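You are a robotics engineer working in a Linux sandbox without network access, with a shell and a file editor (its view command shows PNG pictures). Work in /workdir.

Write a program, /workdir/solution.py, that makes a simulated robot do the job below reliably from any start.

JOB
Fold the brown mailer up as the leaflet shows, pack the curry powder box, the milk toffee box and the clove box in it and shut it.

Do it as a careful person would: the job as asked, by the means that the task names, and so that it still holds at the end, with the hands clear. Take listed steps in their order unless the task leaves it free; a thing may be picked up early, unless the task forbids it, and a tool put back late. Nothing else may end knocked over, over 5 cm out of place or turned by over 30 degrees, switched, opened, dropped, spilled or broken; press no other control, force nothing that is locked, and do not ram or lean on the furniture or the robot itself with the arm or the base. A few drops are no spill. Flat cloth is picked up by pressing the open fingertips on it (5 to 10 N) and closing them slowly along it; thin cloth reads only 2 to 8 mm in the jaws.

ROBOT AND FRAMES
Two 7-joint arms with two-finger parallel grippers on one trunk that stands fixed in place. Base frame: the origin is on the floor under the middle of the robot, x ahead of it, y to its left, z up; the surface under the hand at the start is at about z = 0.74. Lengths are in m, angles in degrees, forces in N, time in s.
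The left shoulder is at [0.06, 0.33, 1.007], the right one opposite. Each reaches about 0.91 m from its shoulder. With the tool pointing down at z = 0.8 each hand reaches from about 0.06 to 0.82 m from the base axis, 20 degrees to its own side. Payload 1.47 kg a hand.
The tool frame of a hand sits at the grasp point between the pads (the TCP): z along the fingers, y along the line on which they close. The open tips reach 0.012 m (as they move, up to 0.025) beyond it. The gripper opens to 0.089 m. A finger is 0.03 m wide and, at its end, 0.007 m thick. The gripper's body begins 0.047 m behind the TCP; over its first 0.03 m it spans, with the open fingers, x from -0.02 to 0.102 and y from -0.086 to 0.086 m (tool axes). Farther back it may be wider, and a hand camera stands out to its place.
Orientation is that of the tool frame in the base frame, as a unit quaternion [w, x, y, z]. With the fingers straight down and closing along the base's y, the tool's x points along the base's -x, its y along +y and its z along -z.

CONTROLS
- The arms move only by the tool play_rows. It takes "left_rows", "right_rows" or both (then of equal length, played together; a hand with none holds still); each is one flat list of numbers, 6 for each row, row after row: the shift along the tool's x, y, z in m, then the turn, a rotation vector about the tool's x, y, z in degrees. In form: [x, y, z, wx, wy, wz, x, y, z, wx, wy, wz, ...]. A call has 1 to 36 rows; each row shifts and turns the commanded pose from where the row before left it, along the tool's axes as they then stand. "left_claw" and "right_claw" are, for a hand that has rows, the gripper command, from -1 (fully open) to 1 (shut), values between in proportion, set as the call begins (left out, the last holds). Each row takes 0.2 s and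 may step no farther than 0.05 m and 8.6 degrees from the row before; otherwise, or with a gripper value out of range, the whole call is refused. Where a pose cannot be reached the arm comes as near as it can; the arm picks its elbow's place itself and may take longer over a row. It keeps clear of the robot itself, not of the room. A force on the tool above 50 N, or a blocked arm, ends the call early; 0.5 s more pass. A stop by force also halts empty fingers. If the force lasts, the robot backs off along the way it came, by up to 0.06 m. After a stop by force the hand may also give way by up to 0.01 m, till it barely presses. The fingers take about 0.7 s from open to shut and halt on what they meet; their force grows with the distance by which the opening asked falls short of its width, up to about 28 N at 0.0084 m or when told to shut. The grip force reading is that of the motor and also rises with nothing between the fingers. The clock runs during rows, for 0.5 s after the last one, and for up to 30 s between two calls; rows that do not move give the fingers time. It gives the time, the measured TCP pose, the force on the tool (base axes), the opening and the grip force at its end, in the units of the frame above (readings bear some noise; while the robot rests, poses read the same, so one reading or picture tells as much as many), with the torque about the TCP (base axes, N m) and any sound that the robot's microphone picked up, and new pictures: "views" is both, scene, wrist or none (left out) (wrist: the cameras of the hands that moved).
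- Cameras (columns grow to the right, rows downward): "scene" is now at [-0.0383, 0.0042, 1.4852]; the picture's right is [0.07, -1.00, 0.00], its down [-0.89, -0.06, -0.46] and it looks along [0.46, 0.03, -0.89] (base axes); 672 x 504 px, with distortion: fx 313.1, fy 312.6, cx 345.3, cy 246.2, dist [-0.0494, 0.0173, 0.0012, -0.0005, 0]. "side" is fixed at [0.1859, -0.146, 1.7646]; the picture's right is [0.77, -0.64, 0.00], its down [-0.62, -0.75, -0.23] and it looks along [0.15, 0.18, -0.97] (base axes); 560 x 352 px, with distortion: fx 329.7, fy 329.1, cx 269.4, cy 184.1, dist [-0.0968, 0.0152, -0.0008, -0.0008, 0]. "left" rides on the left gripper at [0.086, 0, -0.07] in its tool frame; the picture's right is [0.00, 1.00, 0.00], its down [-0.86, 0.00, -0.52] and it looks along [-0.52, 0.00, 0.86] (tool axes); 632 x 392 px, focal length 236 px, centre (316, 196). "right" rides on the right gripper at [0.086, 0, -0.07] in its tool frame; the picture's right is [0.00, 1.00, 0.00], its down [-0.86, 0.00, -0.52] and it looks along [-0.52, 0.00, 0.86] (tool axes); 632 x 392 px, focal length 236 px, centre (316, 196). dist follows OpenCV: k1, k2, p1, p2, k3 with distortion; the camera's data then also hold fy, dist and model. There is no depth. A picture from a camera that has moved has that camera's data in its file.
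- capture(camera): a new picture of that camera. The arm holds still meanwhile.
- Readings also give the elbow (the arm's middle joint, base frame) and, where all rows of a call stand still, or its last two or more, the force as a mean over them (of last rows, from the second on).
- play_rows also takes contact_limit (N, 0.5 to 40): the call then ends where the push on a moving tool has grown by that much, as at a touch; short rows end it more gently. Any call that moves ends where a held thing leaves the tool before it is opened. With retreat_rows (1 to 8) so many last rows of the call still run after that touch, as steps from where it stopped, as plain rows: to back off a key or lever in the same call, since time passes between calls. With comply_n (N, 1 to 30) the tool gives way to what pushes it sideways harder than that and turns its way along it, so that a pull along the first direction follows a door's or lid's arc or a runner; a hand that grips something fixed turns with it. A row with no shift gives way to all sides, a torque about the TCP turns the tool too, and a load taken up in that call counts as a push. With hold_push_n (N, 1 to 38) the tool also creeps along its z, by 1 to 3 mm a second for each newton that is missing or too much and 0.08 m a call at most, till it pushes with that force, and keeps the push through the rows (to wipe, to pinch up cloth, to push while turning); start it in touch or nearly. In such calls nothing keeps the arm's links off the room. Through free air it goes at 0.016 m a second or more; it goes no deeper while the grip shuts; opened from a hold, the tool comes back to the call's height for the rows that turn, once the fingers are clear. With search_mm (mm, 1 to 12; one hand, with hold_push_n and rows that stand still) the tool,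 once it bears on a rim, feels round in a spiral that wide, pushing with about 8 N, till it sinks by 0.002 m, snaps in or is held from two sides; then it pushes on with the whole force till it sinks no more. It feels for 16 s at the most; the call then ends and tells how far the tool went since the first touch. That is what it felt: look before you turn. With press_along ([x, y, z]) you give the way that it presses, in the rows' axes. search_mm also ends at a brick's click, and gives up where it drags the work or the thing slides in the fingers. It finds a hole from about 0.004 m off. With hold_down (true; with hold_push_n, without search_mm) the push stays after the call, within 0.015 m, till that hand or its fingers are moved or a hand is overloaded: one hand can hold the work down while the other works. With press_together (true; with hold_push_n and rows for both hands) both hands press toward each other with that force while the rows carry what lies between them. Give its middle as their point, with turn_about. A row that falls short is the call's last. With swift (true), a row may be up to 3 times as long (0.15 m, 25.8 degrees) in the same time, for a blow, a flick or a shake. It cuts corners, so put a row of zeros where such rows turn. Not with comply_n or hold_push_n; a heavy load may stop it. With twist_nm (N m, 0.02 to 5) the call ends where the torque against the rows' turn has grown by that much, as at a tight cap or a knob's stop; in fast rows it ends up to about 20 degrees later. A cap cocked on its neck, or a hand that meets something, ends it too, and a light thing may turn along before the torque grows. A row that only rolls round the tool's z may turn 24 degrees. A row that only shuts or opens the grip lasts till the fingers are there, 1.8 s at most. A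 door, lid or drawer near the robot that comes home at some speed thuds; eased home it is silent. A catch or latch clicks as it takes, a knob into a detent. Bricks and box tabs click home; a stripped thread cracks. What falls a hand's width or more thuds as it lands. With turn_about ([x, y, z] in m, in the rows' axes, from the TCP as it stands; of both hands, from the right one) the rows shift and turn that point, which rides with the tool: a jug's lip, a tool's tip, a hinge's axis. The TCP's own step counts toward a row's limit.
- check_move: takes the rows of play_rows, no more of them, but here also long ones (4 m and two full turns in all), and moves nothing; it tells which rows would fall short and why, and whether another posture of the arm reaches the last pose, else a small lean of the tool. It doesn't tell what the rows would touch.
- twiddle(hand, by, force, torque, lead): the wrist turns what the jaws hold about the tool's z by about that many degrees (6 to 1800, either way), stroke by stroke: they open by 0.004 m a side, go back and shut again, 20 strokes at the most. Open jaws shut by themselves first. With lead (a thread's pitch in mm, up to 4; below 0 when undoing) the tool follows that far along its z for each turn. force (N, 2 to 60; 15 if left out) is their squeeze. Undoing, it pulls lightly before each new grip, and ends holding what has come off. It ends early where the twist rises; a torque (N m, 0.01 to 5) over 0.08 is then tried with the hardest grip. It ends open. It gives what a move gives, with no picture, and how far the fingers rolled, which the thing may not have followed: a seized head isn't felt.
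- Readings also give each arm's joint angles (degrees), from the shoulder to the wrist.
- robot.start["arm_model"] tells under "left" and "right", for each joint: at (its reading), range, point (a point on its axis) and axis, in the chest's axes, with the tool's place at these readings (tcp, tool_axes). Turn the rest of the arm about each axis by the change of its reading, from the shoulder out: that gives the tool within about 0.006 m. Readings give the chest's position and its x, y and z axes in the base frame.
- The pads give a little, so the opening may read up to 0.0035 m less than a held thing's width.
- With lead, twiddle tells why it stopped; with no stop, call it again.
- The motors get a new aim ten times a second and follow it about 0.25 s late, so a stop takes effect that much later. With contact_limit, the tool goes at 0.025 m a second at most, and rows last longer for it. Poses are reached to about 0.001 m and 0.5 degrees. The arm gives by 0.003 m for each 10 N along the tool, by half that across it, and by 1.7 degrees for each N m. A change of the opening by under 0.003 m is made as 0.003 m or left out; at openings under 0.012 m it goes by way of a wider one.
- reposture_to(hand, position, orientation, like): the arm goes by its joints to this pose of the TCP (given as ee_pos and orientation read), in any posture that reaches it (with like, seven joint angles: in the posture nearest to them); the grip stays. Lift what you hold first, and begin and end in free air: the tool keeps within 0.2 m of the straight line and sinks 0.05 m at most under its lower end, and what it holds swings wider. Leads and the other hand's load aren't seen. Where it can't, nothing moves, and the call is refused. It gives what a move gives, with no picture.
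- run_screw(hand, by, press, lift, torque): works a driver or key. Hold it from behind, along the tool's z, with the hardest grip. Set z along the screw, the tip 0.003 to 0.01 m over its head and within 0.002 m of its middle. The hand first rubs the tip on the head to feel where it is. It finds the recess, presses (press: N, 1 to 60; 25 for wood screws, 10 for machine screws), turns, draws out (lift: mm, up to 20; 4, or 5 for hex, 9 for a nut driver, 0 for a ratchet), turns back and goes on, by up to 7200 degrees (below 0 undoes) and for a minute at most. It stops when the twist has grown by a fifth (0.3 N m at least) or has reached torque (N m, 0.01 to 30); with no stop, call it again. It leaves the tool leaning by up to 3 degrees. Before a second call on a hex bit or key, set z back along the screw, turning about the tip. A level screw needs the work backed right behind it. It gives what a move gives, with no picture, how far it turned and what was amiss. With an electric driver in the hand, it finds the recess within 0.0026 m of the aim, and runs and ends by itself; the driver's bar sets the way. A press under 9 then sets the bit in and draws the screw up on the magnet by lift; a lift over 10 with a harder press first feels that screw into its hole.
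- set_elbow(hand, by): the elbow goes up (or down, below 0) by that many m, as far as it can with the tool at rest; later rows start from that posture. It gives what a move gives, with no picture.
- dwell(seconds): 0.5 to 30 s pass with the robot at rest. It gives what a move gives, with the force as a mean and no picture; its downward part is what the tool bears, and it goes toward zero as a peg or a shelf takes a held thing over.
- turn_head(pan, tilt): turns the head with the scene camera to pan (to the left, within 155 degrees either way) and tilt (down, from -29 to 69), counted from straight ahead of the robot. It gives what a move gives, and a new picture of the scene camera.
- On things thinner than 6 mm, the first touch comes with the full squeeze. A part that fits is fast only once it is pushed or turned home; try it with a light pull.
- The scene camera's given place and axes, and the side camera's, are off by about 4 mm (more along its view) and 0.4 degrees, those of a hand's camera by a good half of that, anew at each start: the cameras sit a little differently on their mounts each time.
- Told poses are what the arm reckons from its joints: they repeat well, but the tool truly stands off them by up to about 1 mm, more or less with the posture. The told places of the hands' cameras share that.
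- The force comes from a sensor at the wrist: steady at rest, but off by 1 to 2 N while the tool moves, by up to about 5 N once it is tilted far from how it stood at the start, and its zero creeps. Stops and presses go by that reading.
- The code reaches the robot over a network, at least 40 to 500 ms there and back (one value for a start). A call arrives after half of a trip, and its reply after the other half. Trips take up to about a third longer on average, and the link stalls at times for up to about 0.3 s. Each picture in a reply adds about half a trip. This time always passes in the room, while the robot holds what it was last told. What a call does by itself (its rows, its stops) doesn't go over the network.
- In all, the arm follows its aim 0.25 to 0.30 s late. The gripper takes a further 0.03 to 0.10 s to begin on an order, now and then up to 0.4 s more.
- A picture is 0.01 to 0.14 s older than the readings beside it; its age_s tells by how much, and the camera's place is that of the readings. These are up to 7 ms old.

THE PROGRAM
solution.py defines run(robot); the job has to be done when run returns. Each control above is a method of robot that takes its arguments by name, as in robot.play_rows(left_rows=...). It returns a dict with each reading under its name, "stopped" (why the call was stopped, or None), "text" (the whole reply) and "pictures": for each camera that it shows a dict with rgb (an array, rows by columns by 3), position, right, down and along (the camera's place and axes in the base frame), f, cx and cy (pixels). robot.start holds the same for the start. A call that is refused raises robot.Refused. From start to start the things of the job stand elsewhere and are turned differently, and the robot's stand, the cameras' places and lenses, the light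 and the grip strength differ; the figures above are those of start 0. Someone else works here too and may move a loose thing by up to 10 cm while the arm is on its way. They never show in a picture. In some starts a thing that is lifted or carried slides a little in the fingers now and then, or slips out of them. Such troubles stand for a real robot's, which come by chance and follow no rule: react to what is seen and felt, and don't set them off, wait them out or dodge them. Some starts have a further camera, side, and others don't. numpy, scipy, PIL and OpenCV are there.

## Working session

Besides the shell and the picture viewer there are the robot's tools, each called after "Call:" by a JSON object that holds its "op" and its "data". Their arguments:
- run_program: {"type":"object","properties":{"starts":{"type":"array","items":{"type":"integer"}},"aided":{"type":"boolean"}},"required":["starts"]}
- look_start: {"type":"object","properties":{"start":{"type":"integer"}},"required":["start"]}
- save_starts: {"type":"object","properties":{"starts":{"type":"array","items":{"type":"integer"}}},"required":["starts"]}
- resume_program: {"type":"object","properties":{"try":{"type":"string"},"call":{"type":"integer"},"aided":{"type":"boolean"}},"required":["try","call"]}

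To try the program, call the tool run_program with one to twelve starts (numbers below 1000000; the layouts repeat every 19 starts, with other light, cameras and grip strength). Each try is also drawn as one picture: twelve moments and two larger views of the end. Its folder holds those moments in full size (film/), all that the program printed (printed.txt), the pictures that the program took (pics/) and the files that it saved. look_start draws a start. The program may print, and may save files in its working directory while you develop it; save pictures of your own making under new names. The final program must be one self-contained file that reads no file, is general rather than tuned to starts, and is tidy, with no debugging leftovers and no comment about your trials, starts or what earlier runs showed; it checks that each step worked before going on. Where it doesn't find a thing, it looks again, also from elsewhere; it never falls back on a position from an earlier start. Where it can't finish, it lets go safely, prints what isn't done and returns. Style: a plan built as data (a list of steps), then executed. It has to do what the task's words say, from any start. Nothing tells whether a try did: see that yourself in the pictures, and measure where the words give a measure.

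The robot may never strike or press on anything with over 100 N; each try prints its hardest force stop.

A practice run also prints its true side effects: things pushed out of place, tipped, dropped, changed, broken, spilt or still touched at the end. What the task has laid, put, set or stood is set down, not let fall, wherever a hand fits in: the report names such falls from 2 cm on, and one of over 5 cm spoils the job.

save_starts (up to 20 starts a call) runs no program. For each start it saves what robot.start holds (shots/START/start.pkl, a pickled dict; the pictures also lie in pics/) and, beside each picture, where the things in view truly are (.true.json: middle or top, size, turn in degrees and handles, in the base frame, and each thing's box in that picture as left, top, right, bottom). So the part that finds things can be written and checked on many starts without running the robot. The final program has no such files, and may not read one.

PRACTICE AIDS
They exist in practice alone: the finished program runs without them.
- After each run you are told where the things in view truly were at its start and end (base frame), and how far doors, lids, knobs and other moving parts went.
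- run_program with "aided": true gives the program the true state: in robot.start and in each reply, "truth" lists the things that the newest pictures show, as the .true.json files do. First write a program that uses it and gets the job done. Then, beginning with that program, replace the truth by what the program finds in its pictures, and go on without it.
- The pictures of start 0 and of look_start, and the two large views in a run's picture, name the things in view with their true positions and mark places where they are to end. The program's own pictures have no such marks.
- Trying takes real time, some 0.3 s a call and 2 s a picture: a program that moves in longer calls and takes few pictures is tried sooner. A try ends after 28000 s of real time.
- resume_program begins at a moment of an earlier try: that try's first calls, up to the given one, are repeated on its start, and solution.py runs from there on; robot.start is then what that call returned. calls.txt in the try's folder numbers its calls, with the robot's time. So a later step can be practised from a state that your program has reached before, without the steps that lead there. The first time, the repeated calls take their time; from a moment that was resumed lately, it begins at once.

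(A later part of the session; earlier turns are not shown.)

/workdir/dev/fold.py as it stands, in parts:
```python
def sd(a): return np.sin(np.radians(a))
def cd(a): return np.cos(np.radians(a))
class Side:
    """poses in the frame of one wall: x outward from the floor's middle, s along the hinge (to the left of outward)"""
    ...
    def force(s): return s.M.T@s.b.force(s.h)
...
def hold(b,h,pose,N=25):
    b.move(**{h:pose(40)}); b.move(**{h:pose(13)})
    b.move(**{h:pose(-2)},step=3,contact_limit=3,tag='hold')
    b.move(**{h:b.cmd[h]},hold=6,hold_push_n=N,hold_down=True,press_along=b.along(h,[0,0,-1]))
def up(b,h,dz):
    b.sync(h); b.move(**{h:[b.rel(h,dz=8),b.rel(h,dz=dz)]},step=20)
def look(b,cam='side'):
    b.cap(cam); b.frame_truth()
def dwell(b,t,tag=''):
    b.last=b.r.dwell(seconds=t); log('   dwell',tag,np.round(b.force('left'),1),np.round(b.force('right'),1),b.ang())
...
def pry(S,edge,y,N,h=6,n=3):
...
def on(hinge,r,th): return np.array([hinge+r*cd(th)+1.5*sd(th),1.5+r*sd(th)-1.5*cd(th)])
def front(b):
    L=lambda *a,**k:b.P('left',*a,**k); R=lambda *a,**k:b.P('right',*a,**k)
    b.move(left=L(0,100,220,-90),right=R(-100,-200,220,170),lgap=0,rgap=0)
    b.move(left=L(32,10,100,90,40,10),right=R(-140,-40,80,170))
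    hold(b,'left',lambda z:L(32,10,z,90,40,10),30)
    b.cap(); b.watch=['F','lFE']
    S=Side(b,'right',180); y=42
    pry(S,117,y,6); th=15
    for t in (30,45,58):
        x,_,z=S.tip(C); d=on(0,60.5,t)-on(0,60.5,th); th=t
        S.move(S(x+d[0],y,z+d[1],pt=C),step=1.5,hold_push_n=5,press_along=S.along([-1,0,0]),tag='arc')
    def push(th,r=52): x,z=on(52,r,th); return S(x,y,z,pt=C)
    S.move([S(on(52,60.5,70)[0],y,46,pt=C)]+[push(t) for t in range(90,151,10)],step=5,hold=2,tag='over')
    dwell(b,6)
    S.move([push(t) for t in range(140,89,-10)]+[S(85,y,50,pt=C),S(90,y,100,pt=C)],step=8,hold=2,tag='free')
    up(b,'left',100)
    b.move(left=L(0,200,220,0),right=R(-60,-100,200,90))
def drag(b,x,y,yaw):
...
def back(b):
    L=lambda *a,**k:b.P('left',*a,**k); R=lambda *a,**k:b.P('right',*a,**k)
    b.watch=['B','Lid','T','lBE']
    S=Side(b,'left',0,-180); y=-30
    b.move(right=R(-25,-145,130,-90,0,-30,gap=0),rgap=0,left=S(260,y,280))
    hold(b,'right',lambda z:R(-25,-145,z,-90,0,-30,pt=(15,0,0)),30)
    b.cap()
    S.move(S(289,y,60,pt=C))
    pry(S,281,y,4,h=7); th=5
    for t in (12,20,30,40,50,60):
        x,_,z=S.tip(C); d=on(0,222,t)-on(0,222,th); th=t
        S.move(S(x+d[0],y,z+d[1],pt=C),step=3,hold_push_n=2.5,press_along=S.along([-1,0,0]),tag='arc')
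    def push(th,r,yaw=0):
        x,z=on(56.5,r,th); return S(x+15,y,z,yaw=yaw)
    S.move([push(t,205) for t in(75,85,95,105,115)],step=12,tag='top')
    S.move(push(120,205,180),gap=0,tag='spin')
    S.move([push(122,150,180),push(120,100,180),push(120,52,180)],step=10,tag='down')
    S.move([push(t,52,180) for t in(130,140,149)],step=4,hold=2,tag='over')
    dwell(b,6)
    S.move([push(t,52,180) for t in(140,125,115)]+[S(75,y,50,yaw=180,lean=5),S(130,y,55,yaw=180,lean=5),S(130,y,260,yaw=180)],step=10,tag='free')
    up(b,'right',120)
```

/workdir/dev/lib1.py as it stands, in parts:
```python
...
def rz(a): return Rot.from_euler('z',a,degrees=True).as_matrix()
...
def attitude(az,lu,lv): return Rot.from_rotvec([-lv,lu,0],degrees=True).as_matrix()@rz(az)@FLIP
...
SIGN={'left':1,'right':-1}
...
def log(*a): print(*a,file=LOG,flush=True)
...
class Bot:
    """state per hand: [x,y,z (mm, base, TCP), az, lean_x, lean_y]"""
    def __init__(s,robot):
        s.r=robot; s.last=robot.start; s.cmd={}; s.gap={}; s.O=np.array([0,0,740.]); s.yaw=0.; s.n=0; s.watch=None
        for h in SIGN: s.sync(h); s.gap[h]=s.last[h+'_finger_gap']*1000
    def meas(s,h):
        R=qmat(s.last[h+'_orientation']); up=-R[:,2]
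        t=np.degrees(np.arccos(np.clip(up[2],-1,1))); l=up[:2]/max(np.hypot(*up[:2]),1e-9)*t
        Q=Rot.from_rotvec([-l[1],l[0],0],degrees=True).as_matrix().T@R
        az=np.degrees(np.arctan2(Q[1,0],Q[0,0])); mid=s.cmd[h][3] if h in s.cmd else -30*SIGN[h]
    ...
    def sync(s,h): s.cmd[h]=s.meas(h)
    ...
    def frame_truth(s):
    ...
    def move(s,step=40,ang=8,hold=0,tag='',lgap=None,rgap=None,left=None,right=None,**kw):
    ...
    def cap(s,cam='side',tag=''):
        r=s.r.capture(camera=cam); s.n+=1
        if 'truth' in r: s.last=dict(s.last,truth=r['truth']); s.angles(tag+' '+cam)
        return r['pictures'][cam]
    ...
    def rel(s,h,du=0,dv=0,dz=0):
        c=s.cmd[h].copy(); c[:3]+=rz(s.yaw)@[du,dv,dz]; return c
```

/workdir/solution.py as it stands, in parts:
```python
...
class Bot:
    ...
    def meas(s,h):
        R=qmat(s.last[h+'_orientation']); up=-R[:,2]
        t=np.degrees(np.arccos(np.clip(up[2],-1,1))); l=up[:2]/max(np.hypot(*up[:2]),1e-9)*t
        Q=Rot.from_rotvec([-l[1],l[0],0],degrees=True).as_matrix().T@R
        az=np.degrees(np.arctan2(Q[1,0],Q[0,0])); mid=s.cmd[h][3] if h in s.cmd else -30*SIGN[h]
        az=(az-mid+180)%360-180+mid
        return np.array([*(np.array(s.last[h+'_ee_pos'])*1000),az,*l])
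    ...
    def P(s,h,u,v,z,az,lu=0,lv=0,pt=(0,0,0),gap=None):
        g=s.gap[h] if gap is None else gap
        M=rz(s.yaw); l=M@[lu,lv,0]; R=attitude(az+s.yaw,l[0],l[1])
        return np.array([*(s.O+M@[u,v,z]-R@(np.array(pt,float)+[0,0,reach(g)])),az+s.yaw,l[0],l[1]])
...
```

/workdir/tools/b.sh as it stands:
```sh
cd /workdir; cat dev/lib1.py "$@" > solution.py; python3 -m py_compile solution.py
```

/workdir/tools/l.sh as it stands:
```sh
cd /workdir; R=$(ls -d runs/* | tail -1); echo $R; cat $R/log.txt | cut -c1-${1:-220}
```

```bash
cd /workdir; python3 - <<'E'
s=open('dev/fold.py').read()
a=s.index("    pry(S,281,y,4,h=7)"); b=s.index("    def push(th,r,yaw=0)")
s=s[:a]+"""    x,_,z=pry(S,281,y,4.5,h=11,n=4)
    ph=np.degrees(np.arcsin(40/224)); hx=x-223.8*cd(ph)-1.0; log('hinge',hx)
    def edge(t): return S(hx+np.interp(t,[ph,30],[223.8,221])*cd(t),y,221*sd(t)-np.interp(t,[ph,25,90],[39,36,14]),pt=C)
    for T in([14,18,22],[26,30],[35,40],[45,50],[55,60],[65,70,75],[80,85,90]):
        S.move([edge(t) for t in T],step=6,tag='arc')
"""+s[b:]
s=s.replace("for t in(75,85,95,105,115)]","for t in(95,105,115)]")
open('dev/fold.py','w').write(s)
s=open('dev/lib1.py').read()
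s=s.replace("        for h in SIGN: s.sync(h); s.gap[h]=s.last[h+'_finger_gap']*1000\n","""        for h in SIGN:
            if robot.start['t']>0: s.cmd[h]=np.array([0,0,0,-30*SIGN[h],0,0.])
            else: s.cmd[h]=np.array([0,0,0,-180*SIGN[h],0,0.])
            s.sync(h); s.gap[h]=s.last[h+'_finger_gap']*1000
""")
open('dev/lib1.py','w').write(s)
E
cat > dev/e10.py <<'E'
def run(robot):
    b=Bot(robot); b.frame_truth(); back(b); look(b)
E
tools/b.sh dev/fold.py dev/e10.py; sed -n 30,35p runs/017_start9/calls.txt
```

```text
30 77.8 s play_rows
31 79.8 s play_rows
32 81.8 s play_rows
33 82.0 s capture
34 87.6 s play_rows
35 89.0 s play_rows
```

Call:
{"op": "resume_program", "data": {"try": "017_start9", "call": 32, "aided": true}}

```text
start 9: the program ran to its end; ended at 178 s after 33 calls; force stops 0; side effects: none; picture: runs/018_start9/film.png
truly, at the start (base frame, m): brown mailer middle [0.337, 0.163, 0.741], turned -98.0 degrees; curry powder box middle [0.524, -0.062, 0.75], turned 18.0 degrees; brown mailer inside top [0.341, 0.162, 0.743], turned -98.0 degrees; milk toffee box middle [0.406, -0.136, 0.749], turned 9.0 degrees; clove box middle [0.547, -0.166, 0.749], turned -154.0 degrees; brown mailer back wall middle [0.423, 0.151, 0.741], turned to -0.0 degrees (shut 90.0, open 0.0); brown mailer left back ear middle [0.438, 0.267, 0.741], turned to 0.0 degrees (shut 90.0, open 0.0); brown mailer lid middle [0.508, 0.139, 0.741], turned to -0.0 degrees (shut 90.0, open 0.0); brown mailer left lid wing middle [0.523, 0.245, 0.741], turned to 0.0 degrees (shut 90.0, open 0.0); brown mailer left outer wall middle [0.354, 0.288, 0.741], turned to -0.0 degrees (shut 90.0, open 0.0); brown mailer right inner wall middle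 [0.311, -0.029, 0.741], turned to 0.0 degrees (shut 90.0, open 0.0); brown mailer right back ear middle [0.406, 0.035, 0.741], turned to 0.0 degrees (shut 90.0, open 0.0); brown mailer right lid wing middle [0.494, 0.033, 0.741], turned to 0.0 degrees (shut 90.0, open 0.0); cup lid middle [0.485, -0.322, 0.746], turned 90.0 degrees; brown mailer right wall top middle [0.315, 0.004, 0.741], turned to 0.0 degrees (shut 90.0, open 0.0); brown mailer left wall top middle [0.358, 0.321, 0.741], turned to 0.0 degrees (shut 90.0, open 0.0)
truly, at the end (base frame, m): brown mailer middle [0.274, 0.194, 0.742], turned -86.0 degrees; curry powder box middle [0.524, -0.062, 0.75], turned 18.0 degrees; brown mailer inside top [0.278, 0.195, 0.743], turned -86.0 degrees; milk toffee box middle [0.406, -0.136, 0.749], turned 9.0 degrees; clove box middle [0.547, -0.166, 0.749], turned -154.0 degrees; brown mailer right lid wing middle [0.332, 0.091, 0.856], turned to 0.0 degrees (shut 90.0, open 0.0); brown mailer right front ear middle [0.219, 0.073, 0.77], turned to -7.6 degrees (shut 90.0, open 0.0); brown mailer right wall top middle [0.284, 0.034, 0.742], turned to 1.3 degrees (shut 90.0, open 0.0); brown mailer right back ear middle [0.342, 0.081, 0.77], turned to -0.9 degrees (shut 90.0, open 0.0); brown mailer right outer wall middle [0.282, 0.068, 0.742], turned to -0.0 degrees (shut 90.0, open 0.0); brown mailer tuck flap middle [0.306, 0.197, 0.935], turned to 1.3 degrees (shut 90.0, open 0.0); brown mailer right inner wall middle [0.287, 0.001, 0.742], turned to 0.0 degrees (shut 90.0, open 0.0); brown mailer lid middle [0.325, 0.198, 0.856], turned to 18.9 degrees (shut 90.0, open 0.0); brown mailer front wall middle [0.215, 0.191, 0.772], turned to 84.2 degrees (shut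 90.0, open 0.0); brown mailer back wall middle [0.334, 0.198, 0.772], turned to 83.8 degrees (shut 90.0, open 0.0); brown mailer left lid wing middle [0.318, 0.304, 0.856], turned to 0.0 degrees (shut 90.0, open 0.0)
truly, parts that move: brown mailer back wall turns from 90 (shut) to 0 (open) degrees: -0 at the start, -0.1 to 141.5 on the way, 83.8 at the end; brown mailer left back ear turns from 90 (shut) to 0 (open) degrees: 0 at the start, -11.2 to 0.1 on the way, -11.2 at the end; brown mailer lid turns from 90 (shut) to 0 (open) degrees: -0 at the start, -0 to 35 on the way, 18.9 at the end; brown mailer left lid wing turns from 90 (shut) to 0 (open) degrees: 0 at the start, 0 to 0 on the way, 0 at the end; brown mailer left outer wall turns from 90 (shut) to 0 (open) degrees: -0 at the start, -0 to 0.1 on the way, 0 at the end; brown mailer right inner wall turns from 90 (shut) to 0 (open) degrees: 0 at the start, 0 to 0 on the way, 0 at the end; brown mailer right back ear turns from 90 (shut) to 0 (open) degrees: 0 at the start, -11.2 to 0.5 on the way, -0.9 at the end; brown mailer right lid wing turns from 90 (shut) to 0 (open) degrees: 0 at the start, 0 to 0 on the way, 0 at the end
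```

```bash
cd /workdir; tools/l.sh 200 | sed 's/([lr] [^)]*)//' | tail -n +12
```

```text
10 table  l tip[306.5 -31.    0.2] F[0.4 0.6 0.4]  TOUCH  B=-0 Lid=0 T=0 | [1 1 2] 0 0
11   l tip[305.2 -31.1   0.6] F[0.4 0.5 0.1]    B=-0 Lid=0 T=0 | [1 1 2] 0 0
12 edge  l tip[298.4 -30.7   0.5] F[1.8 0.9 0.2]  TOUCH  B=-0 Lid=0 T=0 | [1 1 2] 0 0
13 press  l tip[298.  -30.1   1.5] F[3.8 0.8 0.3]    B=0 Lid=0 T=0 | [1 1 2] 0 0
14 walk  l tip[297.3 -29.1   6. ] F[4.1 0.9 0.6]    B=1 Lid=2 T=0 | [0 2 2] 0 0
15 walk  l tip[296.2 -29.8   6.3] F[5.9 2.2 0.2]    B=3 Lid=3 T=0 | [0 2 2] 0 0
16 walk  l tip[292.3 -30.7   6. ] F[ 3.7 -0.6  1.8]    B=4 Lid=4 T=1 | [-3  4  2] 1 0
17 walk  l tip[289.7 -31.    6.1] F[2.9 1.2 1.6]    B=5 Lid=5 T=1 | [-3  4  2] 2 0
18 level  l tip[286.3 -29.6   0.8] F[5.2 1.3 0.5]    B=5 Lid=5 T=1 | [-7  5  2] 3 0
hinge 50.10617190373054
19 arc  l tip[272.6 -29.5  47.3] F[7.  1.8 1.7]    B=10 Lid=13 T=5 | [-8  5  2] 3 0
20 arc  l tip[256.2 -30.7  75.6] F[5.8 2.3 2. ]    B=11 Lid=24 T=6 | [-8  5  2] 3 0
21 arc  l tip[232.4 -32.2 109.5] F[ 2.   0.3 -0.6]    B=17 Lid=30 T=6 | [-8  5  2] 3 0
22 arc  l tip[206.8 -30.1 141.1] F[ 2.1 -0.1 -0.2]    B=25 Lid=31 T=6 | [-8  6  2] 3 0
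23 arc  l tip[175.4 -30.8 167.6] F[2.2 0.8 0.9]    B=34 Lid=33 T=5 | [-8  6  2] 4 0
24 arc  l tip[121.5 -31.1 194.6] F[1.7 0.1 0.3]    B=48 Lid=35 T=5 | [-8  6  2] 4 0
25 arc  l tip[ 64.1 -31.4 207. ] F[1.4 1.  0.8]    B=65 Lid=35 T=4 | [-8  6  2] 4 0
26 top  l tip[-14.5 -30.9 188. ] F[1.2 1.  0.6]    B=89 Lid=33 T=4 | [-8  6  2] 4 0
27 spin  l tip[-30.5 -30.6 178.4] F[0.7 0.4 0.9] gap0.0    B=99 Lid=27 T=2 | [-8  6  2] 4 0
28 down  l tip[ 46.  -30.5  46.8] F[1.9 1.3 3. ]    B=113 Lid=19 T=1 | [-8  6  2] 4 0
29 over  l tip[ 28.8 -30.1  32.3] F[ 4.6  1.8 10. ]    B=140 lBE=-6 Lid=19 T=1 | [-8  6  1] 4 0
   dwell  [3.2 1.3 7.7] [-4.1 -3.8 29.1] B=142 F=84 lBE=-11 Lid=19 rBE=-11 rFE=-8 rTop=2 T=1 | [-8  6  1] 4 0
30 free  l tip[128.9 -29.9 258.7] F[0.6 0.3 0.4]    B=84 Lid=19 T=1 | [-8  6  2] 4 0
31   r tip[ -24.6 -131.2  116.8] F[-0.4 -0.8 -0.3] ERR[  0  -3 -12   0   0   1] J[ 57 -11   5 153  53  18 104]   B=84 Lid=19 T=1 | [-9  4  2] 4 0
   >> 32  side B=84 F=84 Lid=19 rFE=-8 rTop=1 T=1 | [-9  4  2] 4 0
   frame [274.2 194.4 740. ] 3.7
```

```bash
cd /workdir; cat > dev/e11.py <<'E'
def run(robot):
    b=Bot(robot); b.O=np.array([0,0,740.])
    L=lambda *a,**k:b.P('left',*a,**k); R=lambda *a,**k:b.P('right',*a,**k)
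    b.move(right=R(450,-250,250,170))
    def t(*a):
        b.move(left=L(*a)); e=b.meas('left')-b.cmd['left']; log('   ',a,np.round(e).astype(int),np.round(b.last['left_joint angles']).astype(int),np.round(b.last['left_elbow'],2))
    for y in(280,370):
        t(390,y,250,-120,-10,0)
        for az in(-150,-170,-185,-200,-215): t(390,y,250,az,-10,0)
    t(390,370,250,-90,0,0)
    for x in(330,290,260,230):
        for y in(330,400): t(x,y,260,-90,0,0)
    t(400,400,250,-135,-12,35); t(400,400,250,-155,-12,35); t(320,400,250,-135,-12,35)
E
tools/b.sh dev/fold.py dev/e11.py; sed -i 's/,250,-1/,ZZ,-1/g; s/,260,-90/,ZZ,-90/; s/^def run(robot):/ZZ=150\ndef run(robot):/' solution.py
```

```text
(no output)
```

Call:
{"op": "run_program", "data": {"starts": [14]}}

```text
start 14: the program ran to its end; ended at 37 s after 25 calls; force stops 0; side effects: none; picture: runs/019_start14/film.png
truly, at the start (base frame, m): brown mailer middle [0.416, 0.275, 0.741], turned -85.0 degrees; curry powder box middle [0.339, -0.041, 0.75], turned 134.0 degrees; brown mailer inside top [0.42, 0.275, 0.743], turned -85.0 degrees; milk toffee box middle [0.583, 0.002, 0.749], turned 22.0 degrees; clove box middle [0.463, -0.034, 0.749], turned -103.0 degrees; brown mailer left outer wall middle [0.406, 0.401, 0.741], turned to -0.0 degrees (shut 90.0, open 0.0); brown mailer back wall middle [0.503, 0.282, 0.741], turned to -0.0 degrees (shut 90.0, open 0.0); brown mailer left back ear middle [0.492, 0.399, 0.741], turned to 0.0 degrees (shut 90.0, open 0.0); brown mailer front wall middle [0.329, 0.268, 0.741], turned to 0.0 degrees (shut 90.0, open 0.0); brown mailer left wall top middle [0.403, 0.435, 0.741], turned to 0.0 degrees (shut 90.0, open 0.0); brown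 mailer left front ear middle [0.321, 0.385, 0.741], turned to -0.0 degrees (shut 90.0, open 0.0); brown mailer left inner wall middle [0.401, 0.468, 0.741], turned to 0.0 degrees (shut 90.0, open 0.0); brown mailer right inner wall middle [0.431, 0.082, 0.741], turned to 0.0 degrees (shut 90.0, open 0.0); brown mailer lid middle [0.588, 0.289, 0.741], turned to -0.0 degrees (shut 90.0, open 0.0); brown mailer left lid wing middle [0.58, 0.395, 0.741], turned to 0.0 degrees (shut 90.0, open 0.0); brown mailer right outer wall middle [0.426, 0.149, 0.741], turned to -0.0 degrees (shut 90.0, open 0.0)
truly, at the end (base frame, m): brown mailer middle [0.416, 0.275, 0.741], turned -85.0 degrees; curry powder box middle [0.339, -0.041, 0.75], turned 134.0 degrees; brown mailer inside top [0.42, 0.275, 0.743], turned -85.0 degrees; milk toffee box middle [0.583, 0.002, 0.749], turned 22.0 degrees; clove box middle [0.463, -0.034, 0.749], turned -103.0 degrees; brown mailer left front ear middle [0.321, 0.385, 0.741], turned to -0.0 degrees (shut 90.0, open 0.0); brown mailer left outer wall middle [0.406, 0.401, 0.741], turned to -0.0 degrees (shut 90.0, open 0.0); brown mailer left wall top middle [0.403, 0.435, 0.741], turned to 0.0 degrees (shut 90.0, open 0.0); brown mailer left inner wall middle [0.401, 0.468, 0.741], turned to 0.0 degrees (shut 90.0, open 0.0); brown mailer front wall middle [0.329, 0.268, 0.741], turned to 0.0 degrees (shut 90.0, open 0.0); wing nut middle [0.345, 0.575, 0.752], turned -110.0 degrees; brown mailer left back ear middle [0.492, 0.399, 0.741], turned to 0.0 degrees (shut 90.0, open 0.0); wing nut middle [0.425, 0.565, 0.752], turned -70.0 degrees; cup lid middle [0.535, -0.272, 0.746], turned 90.0 degrees; brown mailer back wall middle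 [0.503, 0.282, 0.741], turned to -0.0 degrees (shut 90.0, open 0.0); press spindle middle [0.545, 0.555, 0.789], turned 0.0 degrees
truly, parts that move: brown mailer left outer wall turns from 90 (shut) to 0 (open) degrees: -0 at the start, -0 to -0 on the way, -0 at the end; brown mailer back wall turns from 90 (shut) to 0 (open) degrees: -0 at the start, -0 to -0 on the way, -0 at the end; brown mailer left back ear turns from 90 (shut) to 0 (open) degrees: 0 at the start, 0 to 0 on the way, 0 at the end; brown mailer front wall turns from 90 (shut) to 0 (open) degrees: 0 at the start, 0 to 0 on the way, 0 at the end; brown mailer left wall top turns from 90 (shut) to 0 (open) degrees: 0 at the start, 0 to 0 on the way, 0 at the end; brown mailer left front ear turns from 90 (shut) to 0 (open) degrees: -0 at the start, -0 to -0 on the way, -0 at the end; brown mailer left inner wall turns from 90 (shut) to 0 (open) degrees: 0 at the start, 0 to 0 on the way, 0 at the end; brown mailer right inner wall turns from 90 (shut) to 0 (open) degrees: 0 at the start, 0 to 0 on the way, 0 at the end
```

```bash
cd /workdir; tools/l.sh 200 | grep '^   '
```

```text
    (390, 280, 150, -120, -10, 0) [-1  0 -1  0  0  0] [ 58 -43 -48 156 -43  53 -78] [0.   0.5  1.25]
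    (390, 280, 250, -150, -10, 0) [ 0  0 -1  0  0  0] [  64  -52  -41  144  -38   74 -107] [0.   0.53 1.22]
    (390, 280, 250, -170, -10, 0) [1 0 0 0 0 0] [  69  -55  -43  143  -42   78 -124] [0.02 0.55 1.2 ]
    (390, 280, 250, -185, -10, 0) [ 1 -1  0  0  0  0] [  72  -58  -45  143  -44   79 -137] [0.03 0.56 1.19]
    (390, 280, 250, -200, -10, 0) [ 0  0 -1  0  0  0] [  75  -60  -46  142  -46   82 -151] [0.04 0.57 1.19]
    (390, 280, 250, -215, -10, 0) [0 0 0 0 0 0] [  78  -62  -47  142  -48   84 -163] [0.05 0.58 1.17]
    (390, 370, 150, -120, -10, 0) [ 0  0 -1  0  0  0] [ 51 -53 -57 155 -51  60 -88] [-0.04  0.53  1.21]
    (390, 370, 250, -150, -10, 0) [ 0  0 -1  0  0  0] [  58  -61  -46  143  -44   80 -118] [-0.04  0.55  1.18]
    (390, 370, 250, -170, -10, 0) [ 0  0 -1  0  0  0] [  61  -64  -47  143  -47   83 -135] [-0.03  0.57  1.17]
    (390, 370, 250, -185, -10, 0) [ 0  0 -1  0  0  0] [  64  -67  -48  142  -49   86 -148] [-0.02  0.58  1.15]
    (390, 370, 250, -200, -10, 0) [ 0  0 -1  0  0  0] [  66  -69  -48  142  -51   88 -161] [-0.01  0.59  1.14]
    (390, 370, 250, -215, -10, 0) [0 0 0 0 0 0] [  69  -72  -49  141  -53   91 -175] [0.   0.59 1.13]
    (390, 370, 250, -90, 0, 0) [-1  0  0  0  0  0] [ 49 -42 -44 136 -28  79 -70] [-0.02  0.48  1.25]
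    (330, 330, 150, -90, 0, 0) [-1  0 -1  0  0  0] [ 45 -49 -42 158 -34  66 -61] [-0.06  0.49  1.23]
    (330, 400, 150, -90, 0, 0) [ 0  1 -1  0  0  0] [ 38 -52 -49 156 -39  69 -71] [-0.08  0.49  1.22]
    (290, 330, 150, -90, 0, 0) [ 0  0 -1  0  0  0] [ 38 -59 -36 165 -32  72 -61] [-0.1  0.5  1.2]
    (290, 400, 150, -90, 0, 0) [-1  0  0  0  0  0] [ 31 -62 -45 162 -40  76 -72] [-0.13  0.49  1.18]
    (260, 330, 150, -90, 0, 0) [-1  0 -1  0  0  0] [ 34 -68 -32 169 -31  77 -62] [-0.13  0.5   1.16]
    (260, 400, 150, -90, 0, 0) [0 0 0 0 0 0] [ 26 -70 -42 166 -39  81 -73] [-0.16  0.48  1.14]
    (230, 330, 150, -90, 0, 0) [-1  0 -1  0  0  0] [ 31 -77 -28 173 -28  84 -62] [-0.16  0.49  1.12]
    (230, 400, 150, -90, 0, 0) [-1  1 -1  0  0  0] [ 22 -80 -39 169 -38  88 -75] [-0.19  0.46  1.1 ]
    (400, 400, 150, -135, -12, 35) [0 0 0 0 0 0] [  54  -83  -79  144  -47   70 -122] [-0.07  0.59  1.05]
    (400, 400, 150, -155, -12, 35) [0 0 0 0 0 0] [  55  -89  -79  144  -50   73 -139] [-0.07  0.6   1.02]
    (320, 400, 150, -135, -12, 35) [-1  0  0  0  0  0] [  34  -89  -75  155  -44   77 -127] [-0.15  0.54  1.02]
```

```bash
cd /workdir; python3 - <<'E'
s=open('dev/fold.py').read()
a=s.index("    x,_,z=pry(S,281,y,4.5"); b=s.index("    S.move([push(t,205)")
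s=s[:a]+"""    x,_,z=pry(S,281,y,3,h=11,n=4)
    hx=swing(S,y,x,224.3,34,[12,16,20,24,28,33,39,46,(55,65,75,85)],2.2)
    def push(th,r,yaw=0):
        x,z=on(hx,r,th); return S(x+15,y,z,yaw=yaw)
"""+s[b:]
s=s.replace("def front(b):","""def swing(S,y,x,L,z0,T,Fmax):
    ph=np.degrees(np.arcsin(z0/L)); hx=x-L*cd(ph)+1.5; log('hinge',hx)
    def edge(t): return S(hx+np.interp(t,[ph,30],[L,L-1.5])*cd(t),y,L*sd(t)-np.interp(t,[ph,90],[z0-1,12]),pt=C)
    S.b.sync(S.h)
    for t in T:
        S.move([edge(q) for q in np.atleast_1d(t)],step=6,hold=3,tag=f'arc{t}')
        f=S.force()[0]
        if f>Fmax: hx+=min(2,(f-Fmax+.6)*.6)
    log('hinge',hx)
    return hx
def front(b):""")
s+='''
HAND={1:'left',-1:'right'}
def hold_floor(b,s):
    """the hand of side s holds the floor"""
    h=HAND[s]; pose=lambda z:b.P(h,-4,55*s,z,90*s,-5,10*s,pt=(15,0,0),gap=0)
    b.move(**{h:b.P(h,-40,110*s,150,90*s,-5,10*s,gap=0),h[0]+'gap':0}); b.move(**{h:pose(90)}); hold(b,h,pose,25)
def unhold(b,s):
    h=HAND[s]; up(b,h,80); b.move(**{h:b.P(h,-60,200*s,170,90*s if 0 else (b.cmd[h][3]-b.yaw),-5,10*s)})
def ear(b,s,e,peak=140):
    h=HAND[s]; az,lu,lv=(-135*s,-12,35*s) if e>0 else (-135*s,0,8*s)
    R=attitude(az,lu,lv); K=np.array([R@[x,y*w,z] for x in(-15,15) for y in(-1,1) for w,z in((6.5,0),(12,-10))])
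    def at(t,back=0,z=8):
        d=np.array([-e*sd(t),s*cd(t),0]); n=np.array([e*cd(t),s*sd(t),0]); k=K[np.argmin(K@n)]
        p=np.array([e*57.5,s*92.4,z-K[:,2].min()])+d*(38-.6*k@d)+n*(1.5+back-k@n)
        return b.P(h,*p,az,lu,lv,gap=0)
    b.watch=['B','F','Lid',h[0]+'BE',h[0]+'FE',h[0]+'W']
    a=at(-12,8); out=lambda dv,dz:np.r_[a[:3]+rz(b.yaw)@[0,dv*s,dz],a[3:]]
    b.move(**{h:b.P(h,-60,230*s,170,az,lu,lv,gap=0),h[0]+'gap':0})
    b.move(**{h:[out(70,100),out(25,30),a]},step=25,tag='by ear')
    for T in(range(0,46,15),range(60,91,15),[105,120,130,peak]): b.move(**{h:[at(t) for t in T]},step=6,hold=2,tag='ear')
    dwell(b,5)
    b.move(**{h:[at(t) for t in(125,110,95,80)]+[at(68,4)]},step=8,tag='back')
    b.move(**{h:b.rel(h,-10*(e>0),40*s,90)},step=20,tag='out')
def side(b,s):
    h=HAND[s]; S=Side(b,h,90*s,-180*s); c=h[0]; y=3*s
    b.watch=['B','F','Lid',c+'BE',c+'FE',c+'O',c+'Top',c+'I']
    b.move(**{h:S(232,y,130,pt=C,gap=40),c+'gap':40})
    x,_,z=pry(S,223,y,3.5,h=9,n=3)
    hx=swing(S,y,x,127,22,[16,22,28,35,45,55,(65,75,85,95)],3.5)
    dwell(b,3)
    S.move([S(130,y,105,pt=C),S(190,y,90,pt=C),S(195,y,140,pt=C)],step=10,tag='free')
def roll(b,s):
    h=HAND[s]; c=h[0]; b.watch=['B','F','Lid',c+'BE',c+'FE',c+'O',c+'Top',c+'I']
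    g=58
    def at(x,z,g=58): return b.P(h,-2,s*(x+g/2),z,-180*s,-8,0,gap=g)     # x: pad of the leading finger
    def face(a,r=44): return np.array([95.8-7*sd(a/2)-r*sd(a)+1.5*cd(a),62.4+7*cd(a/2)+r*cd(a)+1.5*sd(a)])
    b.move(**{h:at(205,140),c+'gap':g}); b.move(**{h:at(195,88)})
    b.move(**{h:[at(150,100),at(125,108)]},step=8,tag='up')
    for A in([15,30],[45,60],[75,90]):
        b.move(**{h:[at(face(a)[0]+6.5,face(a)[1]+2) for a in A]},step=6,hold=2,tag=f'over{A}')
    b.move(**{h:at(51,56)},step=5,hold=2,tag='100')
    unhold(b,-s)
    for a in(120,135,150,165):
        x,z=face(a,42); g=98-x
        b.move(**{h:at(x,z+2,g),c+'gap':g},step=4,hold=2,tag=f'down{a}')
    b.move(**{h:at(87.3,18,10),c+'gap':12},step=4,hold=4,tag='near')
    b.move(**{c+'gap':0},hold=5,tag='squeeze'); log(b.last[h+'_finger_force'])
    b.move(**{c+'gap':30},hold=4,tag='open'); up(b,h,100)
'''
open('dev/fold.py','w').write(s)
E
cat > dev/e10.py <<'E'
def run(robot):
    b=Bot(robot); b.frame_truth(); back(b)
    b.move(left=b.P('left',0,250,260,0)); look(b)
    b.move(right=b.P('right',-60,-100,200,90)); drag(b,390,190,0); look(b)
    b.move(right=b.P('right',-60,-230,170,135))
    hold_floor(b,1); b.cap(); ear(b,-1,-1); ear(b,-1,1); unhold(b,1); look(b)
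    hold_floor(b,-1); b.cap(); ear(b,1,-1); ear(b,1,1); b.cap()
E
tools/b.sh dev/fold.py dev/e10.py
```

```text
(no output)
```

Call:
{"op": "resume_program", "data": {"try": "017_start9", "call": 32, "aided": true}}

```text
start 9: the program ran to its end; ended at 340 s after 95 calls; force stops 0; side effects: mailer is still touched; picture: runs/020_start9/film.png
truly, at the start (base frame, m): brown mailer middle [0.337, 0.163, 0.741], turned -98.0 degrees; curry powder box middle [0.524, -0.062, 0.75], turned 18.0 degrees; brown mailer inside top [0.341, 0.162, 0.743], turned -98.0 degrees; milk toffee box middle [0.406, -0.136, 0.749], turned 9.0 degrees; clove box middle [0.547, -0.166, 0.749], turned -154.0 degrees; brown mailer back wall middle [0.423, 0.151, 0.741], turned to -0.0 degrees (shut 90.0, open 0.0); brown mailer left back ear middle [0.438, 0.267, 0.741], turned to 0.0 degrees (shut 90.0, open 0.0); brown mailer lid middle [0.508, 0.139, 0.741], turned to -0.0 degrees (shut 90.0, open 0.0); brown mailer left lid wing middle [0.523, 0.245, 0.741], turned to 0.0 degrees (shut 90.0, open 0.0); brown mailer left outer wall middle [0.354, 0.288, 0.741], turned to -0.0 degrees (shut 90.0, open 0.0); brown mailer right inner wall middle [0.311, -0.029, 0.741], turned to 0.0 degrees (shut 90.0, open 0.0); brown mailer right back ear middle [0.406, 0.035, 0.741], turned to 0.0 degrees (shut 90.0, open 0.0); brown mailer right lid wing middle [0.494, 0.033, 0.741], turned to 0.0 degrees (shut 90.0, open 0.0); cup lid middle [0.485, -0.322, 0.746], turned 90.0 degrees; brown mailer right wall top middle [0.315, 0.004, 0.741], turned to 0.0 degrees (shut 90.0, open 0.0); brown mailer left wall top middle [0.358, 0.321, 0.741], turned to 0.0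 degrees (shut 90.0, open 0.0)
truly, at the end (base frame, m): brown mailer middle [0.391, 0.194, 0.741], turned -88.0 degrees; curry powder box middle [0.524, -0.062, 0.75], turned 18.0 degrees; brown mailer inside top [0.395, 0.194, 0.743], turned -88.0 degrees; milk toffee box middle [0.406, -0.136, 0.749], turned 9.0 degrees; clove box middle [0.547, -0.166, 0.749], turned -154.0 degrees; brown mailer right front ear middle [0.357, 0.097, 0.774], turned to 81.5 degrees (shut 90.0, open 0.0); brown mailer front wall middle [0.33, 0.192, 0.771], turned to 80.2 degrees (shut 90.0, open 0.0); brown mailer back wall middle [0.458, 0.196, 0.77], turned to 69.5 degrees (shut 90.0, open 0.0); brown mailer right back ear middle [0.444, 0.087, 0.776], turned to 50.0 degrees (shut 90.0, open 0.0); brown mailer right outer wall middle [0.395, 0.068, 0.742], turned to 0.0 degrees (shut 90.0, open 0.0); brown mailer left lid wing middle [0.468, 0.294, 0.857], turned to 54.7 degrees (shut 90.0, open 0.0); brown mailer right wall top middle [0.396, 0.034, 0.742], turned to 1.0 degrees (shut 90.0, open 0.0); brown mailer left back ear middle [0.432, 0.291, 0.777], turned to 82.3 degrees (shut 90.0, open 0.0); brown mailer left wall top middle [0.386, 0.355, 0.742], turned to 0.1 degrees (shut 90.0, open 0.0); brown mailer left inner wall middle [0.385, 0.388, 0.742], turned to -0.0 degrees (shut 90.0, open 0.0); brown mailer left front ear middle [0.351, 0.288, 0.774], turned to 84.0 degrees (shut 90.0, open 0.0)
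truly, parts that move: brown mailer back wall turns from 90 (shut) to 0 (open) degrees: -0 at the start, -0.1 to 138 on the way, 69.5 at the end; brown mailer left back ear turns from 90 (shut) to 0 (open) degrees: 0 at the start, -4.9 to 140.4 on the way, 82.3 at the end; brown mailer lid turns from 90 (shut) to 0 (open) degrees: -0 at the start, -0 to 13.9 on the way, 0.7 at the end; brown mailer left lid wing turns from 90 (shut) to 0 (open) degrees: 0 at the start, 0 to 90.5 on the way, 54.7 at the end; brown mailer left outer wall turns from 90 (shut) to 0 (open) degrees: -0 at the start, -0 to 0.1 on the way, 0 at the end; brown mailer right inner wall turns from 90 (shut) to 0 (open) degrees: 0 at the start, 0 to 0 on the way, -0 at the end; brown mailer right back ear turns from 90 (shut) to 0 (open) degrees: 0 at the start, -4.9 to 87.5 on the way, 50 at the end; brown mailer right lid wing turns from 90 (shut) to 0 (open) degrees: 0 at the start, 0 to 1.5 on the way, 1.4 at the end
```

```bash
cd /workdir; tools/l.sh 170 | sed 's/([lr] [^)]*)//' | tail -n +14 | grep -v '^[0-9]*   '
```

```text
12 edge  l tip[298.4 -29.8   0.5] F[2.1 0.8 0.2]  TOUCH  B=-0 Lid=0 T=0 | [1 1 2] 0 0
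13 press  l tip[298.2 -29.7   1.5] F[2.8 0.8 0.2]    B=0 Lid=0 T=0 | [1 1 2] 0 0
14 walk  l tip[297.8 -29.1   6. ] F[3.8 0.  1.7]    B=0 Lid=0 T=0 | [0 1 2] 0 0
15 walk  l tip[296.8 -30.9   5.8] F[3.  2.4 1.1]    B=1 Lid=1 T=0 | [-1  2  2] 1 0
16 walk  l tip[294.6 -29.6   6.2] F[2.2 0.1 0.6]    B=2 Lid=2 T=0 | [-2  3  2] 1 0
17 walk  l tip[293.8 -31.3   6. ] F[2.3 1.8 1.1]    B=2 Lid=2 T=0 | [-3  3  2] 1 0
18 level  l tip[292.2 -30.6   1.8] F[3.  0.  0.3]    B=2 Lid=2 T=0 | [-4  4  2] 2 0
hinge 57.00250794471407
19 arc12  l tip[290.7 -29.8  14. ] F[ 2.2  0.1 -0. ]    B=4 Lid=4 T=0 | [-5  4  2] 2 0
20 arc16  l tip[287.6 -29.9  30.1] F[3.  0.9 0.3]    B=7 Lid=6 T=1 | [-5  4  2] 2 0
21 arc20  l tip[283.1 -29.7  46.5] F[3.5 0.4 0.2]    B=9 Lid=9 T=2 | [-5  4  2] 2 0
22 arc24  l tip[277.9 -29.7  61.7] F[ 2.9  0.3 -0.2]    B=12 Lid=11 T=3 | [-5  4  2] 2 0
23 arc28  l tip[271.6 -30.1  76.4] F[2.2 0.5 0. ]    B=14 Lid=12 T=4 | [-5  4  2] 2 0
24 arc33  l tip[262.7 -29.6  94.3] F[2.5 0.4 0.2]    B=18 Lid=13 T=4 | [-5  4  2] 2 0
25 arc39  l tip[249.4 -30.  115.1] F[2.3 0.1 0.1]    B=24 Lid=14 T=4 | [-5  4  2] 2 0
26 arc46  l tip[230.8 -29.5 137.3] F[ 2.3 -0.7  0.2]    B=32 Lid=14 T=4 | [-5  4  2] 2 0
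27 arc(55, 65, 75, 85)  l tip[ 96.  -29.6 209.2] F[1.5 0.3 0.2]    B=74 Lid=11 T=4 | [-6  5  2] 3 0
hinge 61.91416463496438
28 top  l tip[ -8.5 -29.3 187.2] F[1.  0.3 1. ]    B=105 Lid=10 T=3 | [-6  5  2] 3 0
29 spin  l tip[-25.  -29.5 177.4] F[0.9 0.8 0.6] gap0.0    B=113 Lid=6 T=2 | [-6  5  2] 3 0
30 down  l tip[ 52.3 -30.   46.9] F[1.3 1.  1.1]    B=109 Lid=2 T=1 | [-6  5  2] 3 0
31 over  l tip[ 34.6 -31.   31.5] F[3.  1.  7.1]    B=137 lBE=-2 Lid=2 T=1 | [-6  5  1] 3 0
32 free  l tip[129.7 -28.4 257.5] F[0.4 0.3 0.6]    B=79 Lid=1 T=1 | [-6  5  2] 3 0
39 grip  r tip[-58.  -30.3  28.6] F[ 0.1 -0.4  0.4] gap2.7   B=76 Lid=1 | [-2  0  2] 0 0
40 dragged  r tip[-57.7 -29.7  28.8] F[-0.2 -0.9  0.2]   B=76 Lid=1 | [-1  1  2] 0 0
49 hold  l tip[-5.1 39.5  4.7] F[0.3 0.7 1.9] TOUCH  B=76 lBE=-1 Lid=1 | [0 0 1] 0 0
53 by ear  r tip[ -93.8 -124.2    9.4] F[ 0.1 -0.8  0. ]    B=76 F=84 Lid=1 rFE=-8 | [1 0 1] 0 0
54 ear  r tip[ -46.2 -121.9   10. ] F[-1.2 -2.1  1.6]    B=76 F=85 rBE=-1 rFE=58 | [1 0 1] 0 0
55 ear  r tip[ -19.2 -112.     9.9] F[-0.2 -1.8 -0.1]    B=76 F=84 rBE=-1 rFE=84 | [1 0 1] 0 0
56 ear  r tip[-18.5 -72.3   9.5] F[ 0.5 -1.6  0.1]    B=76 F=82 rBE=-1 rFE=140 | [1 0 1] 0 0
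57 back  r tip[ -26.5 -128.1    9.9] F[ 0.  -0.5  0. ]    B=76 F=81 rBE=-1 rFE=82 | [1 0 1] 0 0
58 out  r tip[ -26.5 -168.1   98.8] F[-0.4 -0.6 -0.1]    B=76 F=81 Lid=1 rFE=82 rW=0 | [1 0 1] 0 0
60 by ear  r tip[  95.5 -124.1   14.9] F[ 0.3 -0.5  0. ]    B=77 F=81 rBE=-1 rW=2 | [2 0 1] 0 0
61 ear  r tip[  44.8 -128.2   14.6] F[ 0.8 -0.9  0. ]    B=93 F=81 rBE=42 rFE=82 rW=2 | [2 0 1] 0 0
62 ear  r tip[  22.6 -107.    14.8] F[ 0.4 -1.6  0.3]    B=90 F=81 rBE=88 rFE=82 rW=2 | [2 0 1] 0 0
63 ear  r tip[  22.6 -107.    14.8] F[-0.1 -1.5  0.2] ERR[  2 -44  -1   0   0   0] J[ 107   41  -61  131  114   42 -174]   {'right h
64 back  r tip[  22.7 -107.1   14.8] F[ 0.1 -1.4  0.3] ERR[-8 18 -1  0  0  0] J[ 107   41  -61  131  114   41 -174]   {'right hand o
65 out  r tip[  20.8 -164.6  105.7] F[-0.1 -0.4 -0.3]    B=77 F=81 Lid=1 rBE=50 rW=2 | [2 0 1] 0 0
73 hold  r tip[ -3.2 -39.4   4.5] F[-0.2 -1.2  1.2] TOUCH  B=77 F=81 Lid=1 rBE=50 rFE=82 rW=2 | [1 1 1] 0 0
77 by ear  l tip[-94.7 123.8   9.9] F[0.9 0.7 0.6]    B=77 F=81 lFE=-8 Lid=1 | [2 2 1] 0 0
78 ear  l tip[-46.8 120.4  11.2] F[-1.2  2.   3. ]    B=77 F=85 lBE=-1 lFE=58 | [2 2 1] 0 0
79 ear  l tip[-19.2 110.8  10.3] F[0.4 1.9 0.7]    B=77 F=85 lBE=-1 lFE=88 | [2 2 1] 0 0
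80 ear  l tip[-18.4  71.   10.6] F[1.4 1.2 1. ]    B=77 F=82 lBE=-1 lFE=144 | [3 2 1] 0 0
81 back  l tip[-26.2 127.1  10.6] F[0.5 0.5 0.6]    B=77 F=82 lBE=-1 lFE=84 | [3 2 1] 0 0
82 out  l tip[-25.3 166.6  98.9] F[0.6 0.5 0.7]    B=77 F=82 lFE=84 lW=0 Lid=1 | [3 2 1] 0 0
84 by ear  l tip[ 95.  122.6  13.9] F[1.7 1.  1.3]    B=78 F=82 lBE=-1 lW=1 | [3 2 1] 0 0
85 ear  l tip[ 46.2 130.1  15.8] F[ 4.6  2.8 -1.2]    B=93 F=82 lBE=38 lFE=84 lW=14 | [1 3 1] 2 0
86 ear  l tip[ 22.4 107.   15.6] F[1.2 4.5 3.2]    B=90 F=82 lBE=92 lFE=84 lW=61 | [-1  4  1] 3 0
87 ear  l tip[18.6 61.  15.4] F[1.2 2.6 2.1]    B=73 F=80 lBE=140 lFE=86 lW=90 | [1 3 1] 2 0
88 back  l tip[ 31.  125.   15.7] F[1.1 0.5 1.3]    B=70 F=80 lBE=82 lFE=84 lW=55 | [1 3 1] 2 0
89 out  l tip[ 20.8 165.  105. ] F[1.  0.2 1.2]    B=70 F=80 lBE=82 lW=55 | [1 3 1] 2 0
```

```bash
cd /workdir; cat tools/grip.py | head -30; grep dwell runs/020_start9/log.txt | cut -c1-170
```

```text
import pickle,sys,cv2,numpy as np
sys.path.insert(0,'tools'); from mont import mont
from scipy.spatial.transform import Rotation as Rot
out=pickle.load(open(sys.argv[1]+'/g.pkl','rb')); ims=[]
for k,(p,pos,q) in enumerate(out):
    R=Rot.from_quat([q[1],q[2],q[3],q[0]]).as_matrix(); pos=np.array(pos)
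    ax=0 if abs(R[0,0])>0.7 else 1
    S=4 if k<5 else 2; W=100 if k<5 else 200
    a,z=np.meshgrid(np.arange(-W*S*0.7,W*S*0.7)/S,np.arange((35-W*1.3)*S,35*S)/S)
    toward=R[:,1-ax]*np.sign((p['position']-pos)@R[:,1-ax])
    X=pos+a[...,None]*R[:,ax]/1000+z[...,None]*R[:,2]/1000+toward*([0.006,0.026,.015,.015,.015,0,0][k])-p['position']
    d=X@p['along']; im=cv2.remap(p['rgb'],(p['cx']-.5+p['f']*(X@p['right'])/d).astype('f4'),(p['cy']-.5+p['f']*(X@p['down'])/d).astype('f4'),cv2.INTER_CUBIC)
    im=(255*(im/255.)**0.5).astype('u1')[...,::-1].copy()
    st=10 if k<5 else 50
    for v in range(-300,300,st):
        x=int((v+W*.7)*S); y=int((v-35+W*1.3)*S)
        cv2.line(im,(x,im.shape[0]-12),(x,im.shape[0]),(0,0,255),1); cv2.line(im,(0,y),(im.shape[1],y),(0,0,255) if v==0 else (200,120,0),1); cv2.putText(im,str(v),(2,y),0,.35,(0,0,0))
    ims.append(im)
cv2.imwrite('pics/a.png',mont([ims[i] for i in (0,2,3,4,5,6)],3))
   dwell  [2.4 0.7 5.9] [-3.  -3.7 28.4] B=138 F=84 lBE=-5 Lid=2 rBE=-5 rFE=-8 rTop=2 T=1 | [-6  5  1] 3 0
   dwell  [-5.9 -0.9 24.1] [ 0.7 -1.2  0.1] B=76 F=82 lFE=-8 rFE=140 rTop=1 | [1 0 1] 0 0
   dwell  [-4.2  0.2 24. ] [ 0.1 -1.5  0.4] B=90 F=81 lFE=-8 rBE=87 rFE=82 rW=2 rTop=1 | [2 0 1] 0 0
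   dwell  [1.6 0.9 1. ] [-5.2 -5.2 24.1] B=77 F=82 lFE=144 rBE=50 rFE=82 rTop=1 | [3 2 1] 0 0
   dwell  [0.9 1.4 1.8] [-5.1 -3.4 24.5] B=71 F=80 lBE=140 lFE=85 lW=60 rBE=50 rFE=82 | [1 3 1] 2 0
```

```bash
cd /workdir; ls runs/020_start9/film runs/020_start9/pics | tr '\n' ' '; python3 - <<'E'
import cv2,glob
f=sorted(glob.glob('runs/020_start9/pics/*side.png'))[-1]
a=cv2.imread(f)
b=cv2.imread('runs/020_start9/film.png')
print(a.shape,b.shape)
cv2.imwrite('pics/a.png',b[600:])
E
```

```text
runs/020_start9/film: 00_80s.png 01_94s.png 02_109s.png 03_128s.png 04_145s.png 05_164s.png 06_194s.png 07_217s.png 08_243s.png 09_276s.png 10_309s.png 11_340s.png  runs/020_start9/pics: 054_side.json 054_side.png 094_side.json 094_side.png 104_side.json 104_side.png 113_side.json 113_side.png 135_side.json 135_side.png 143_side.json 143_side.png 163_side.json 163_side.png (352, 560, 3) (1000, 1280, 3)
```

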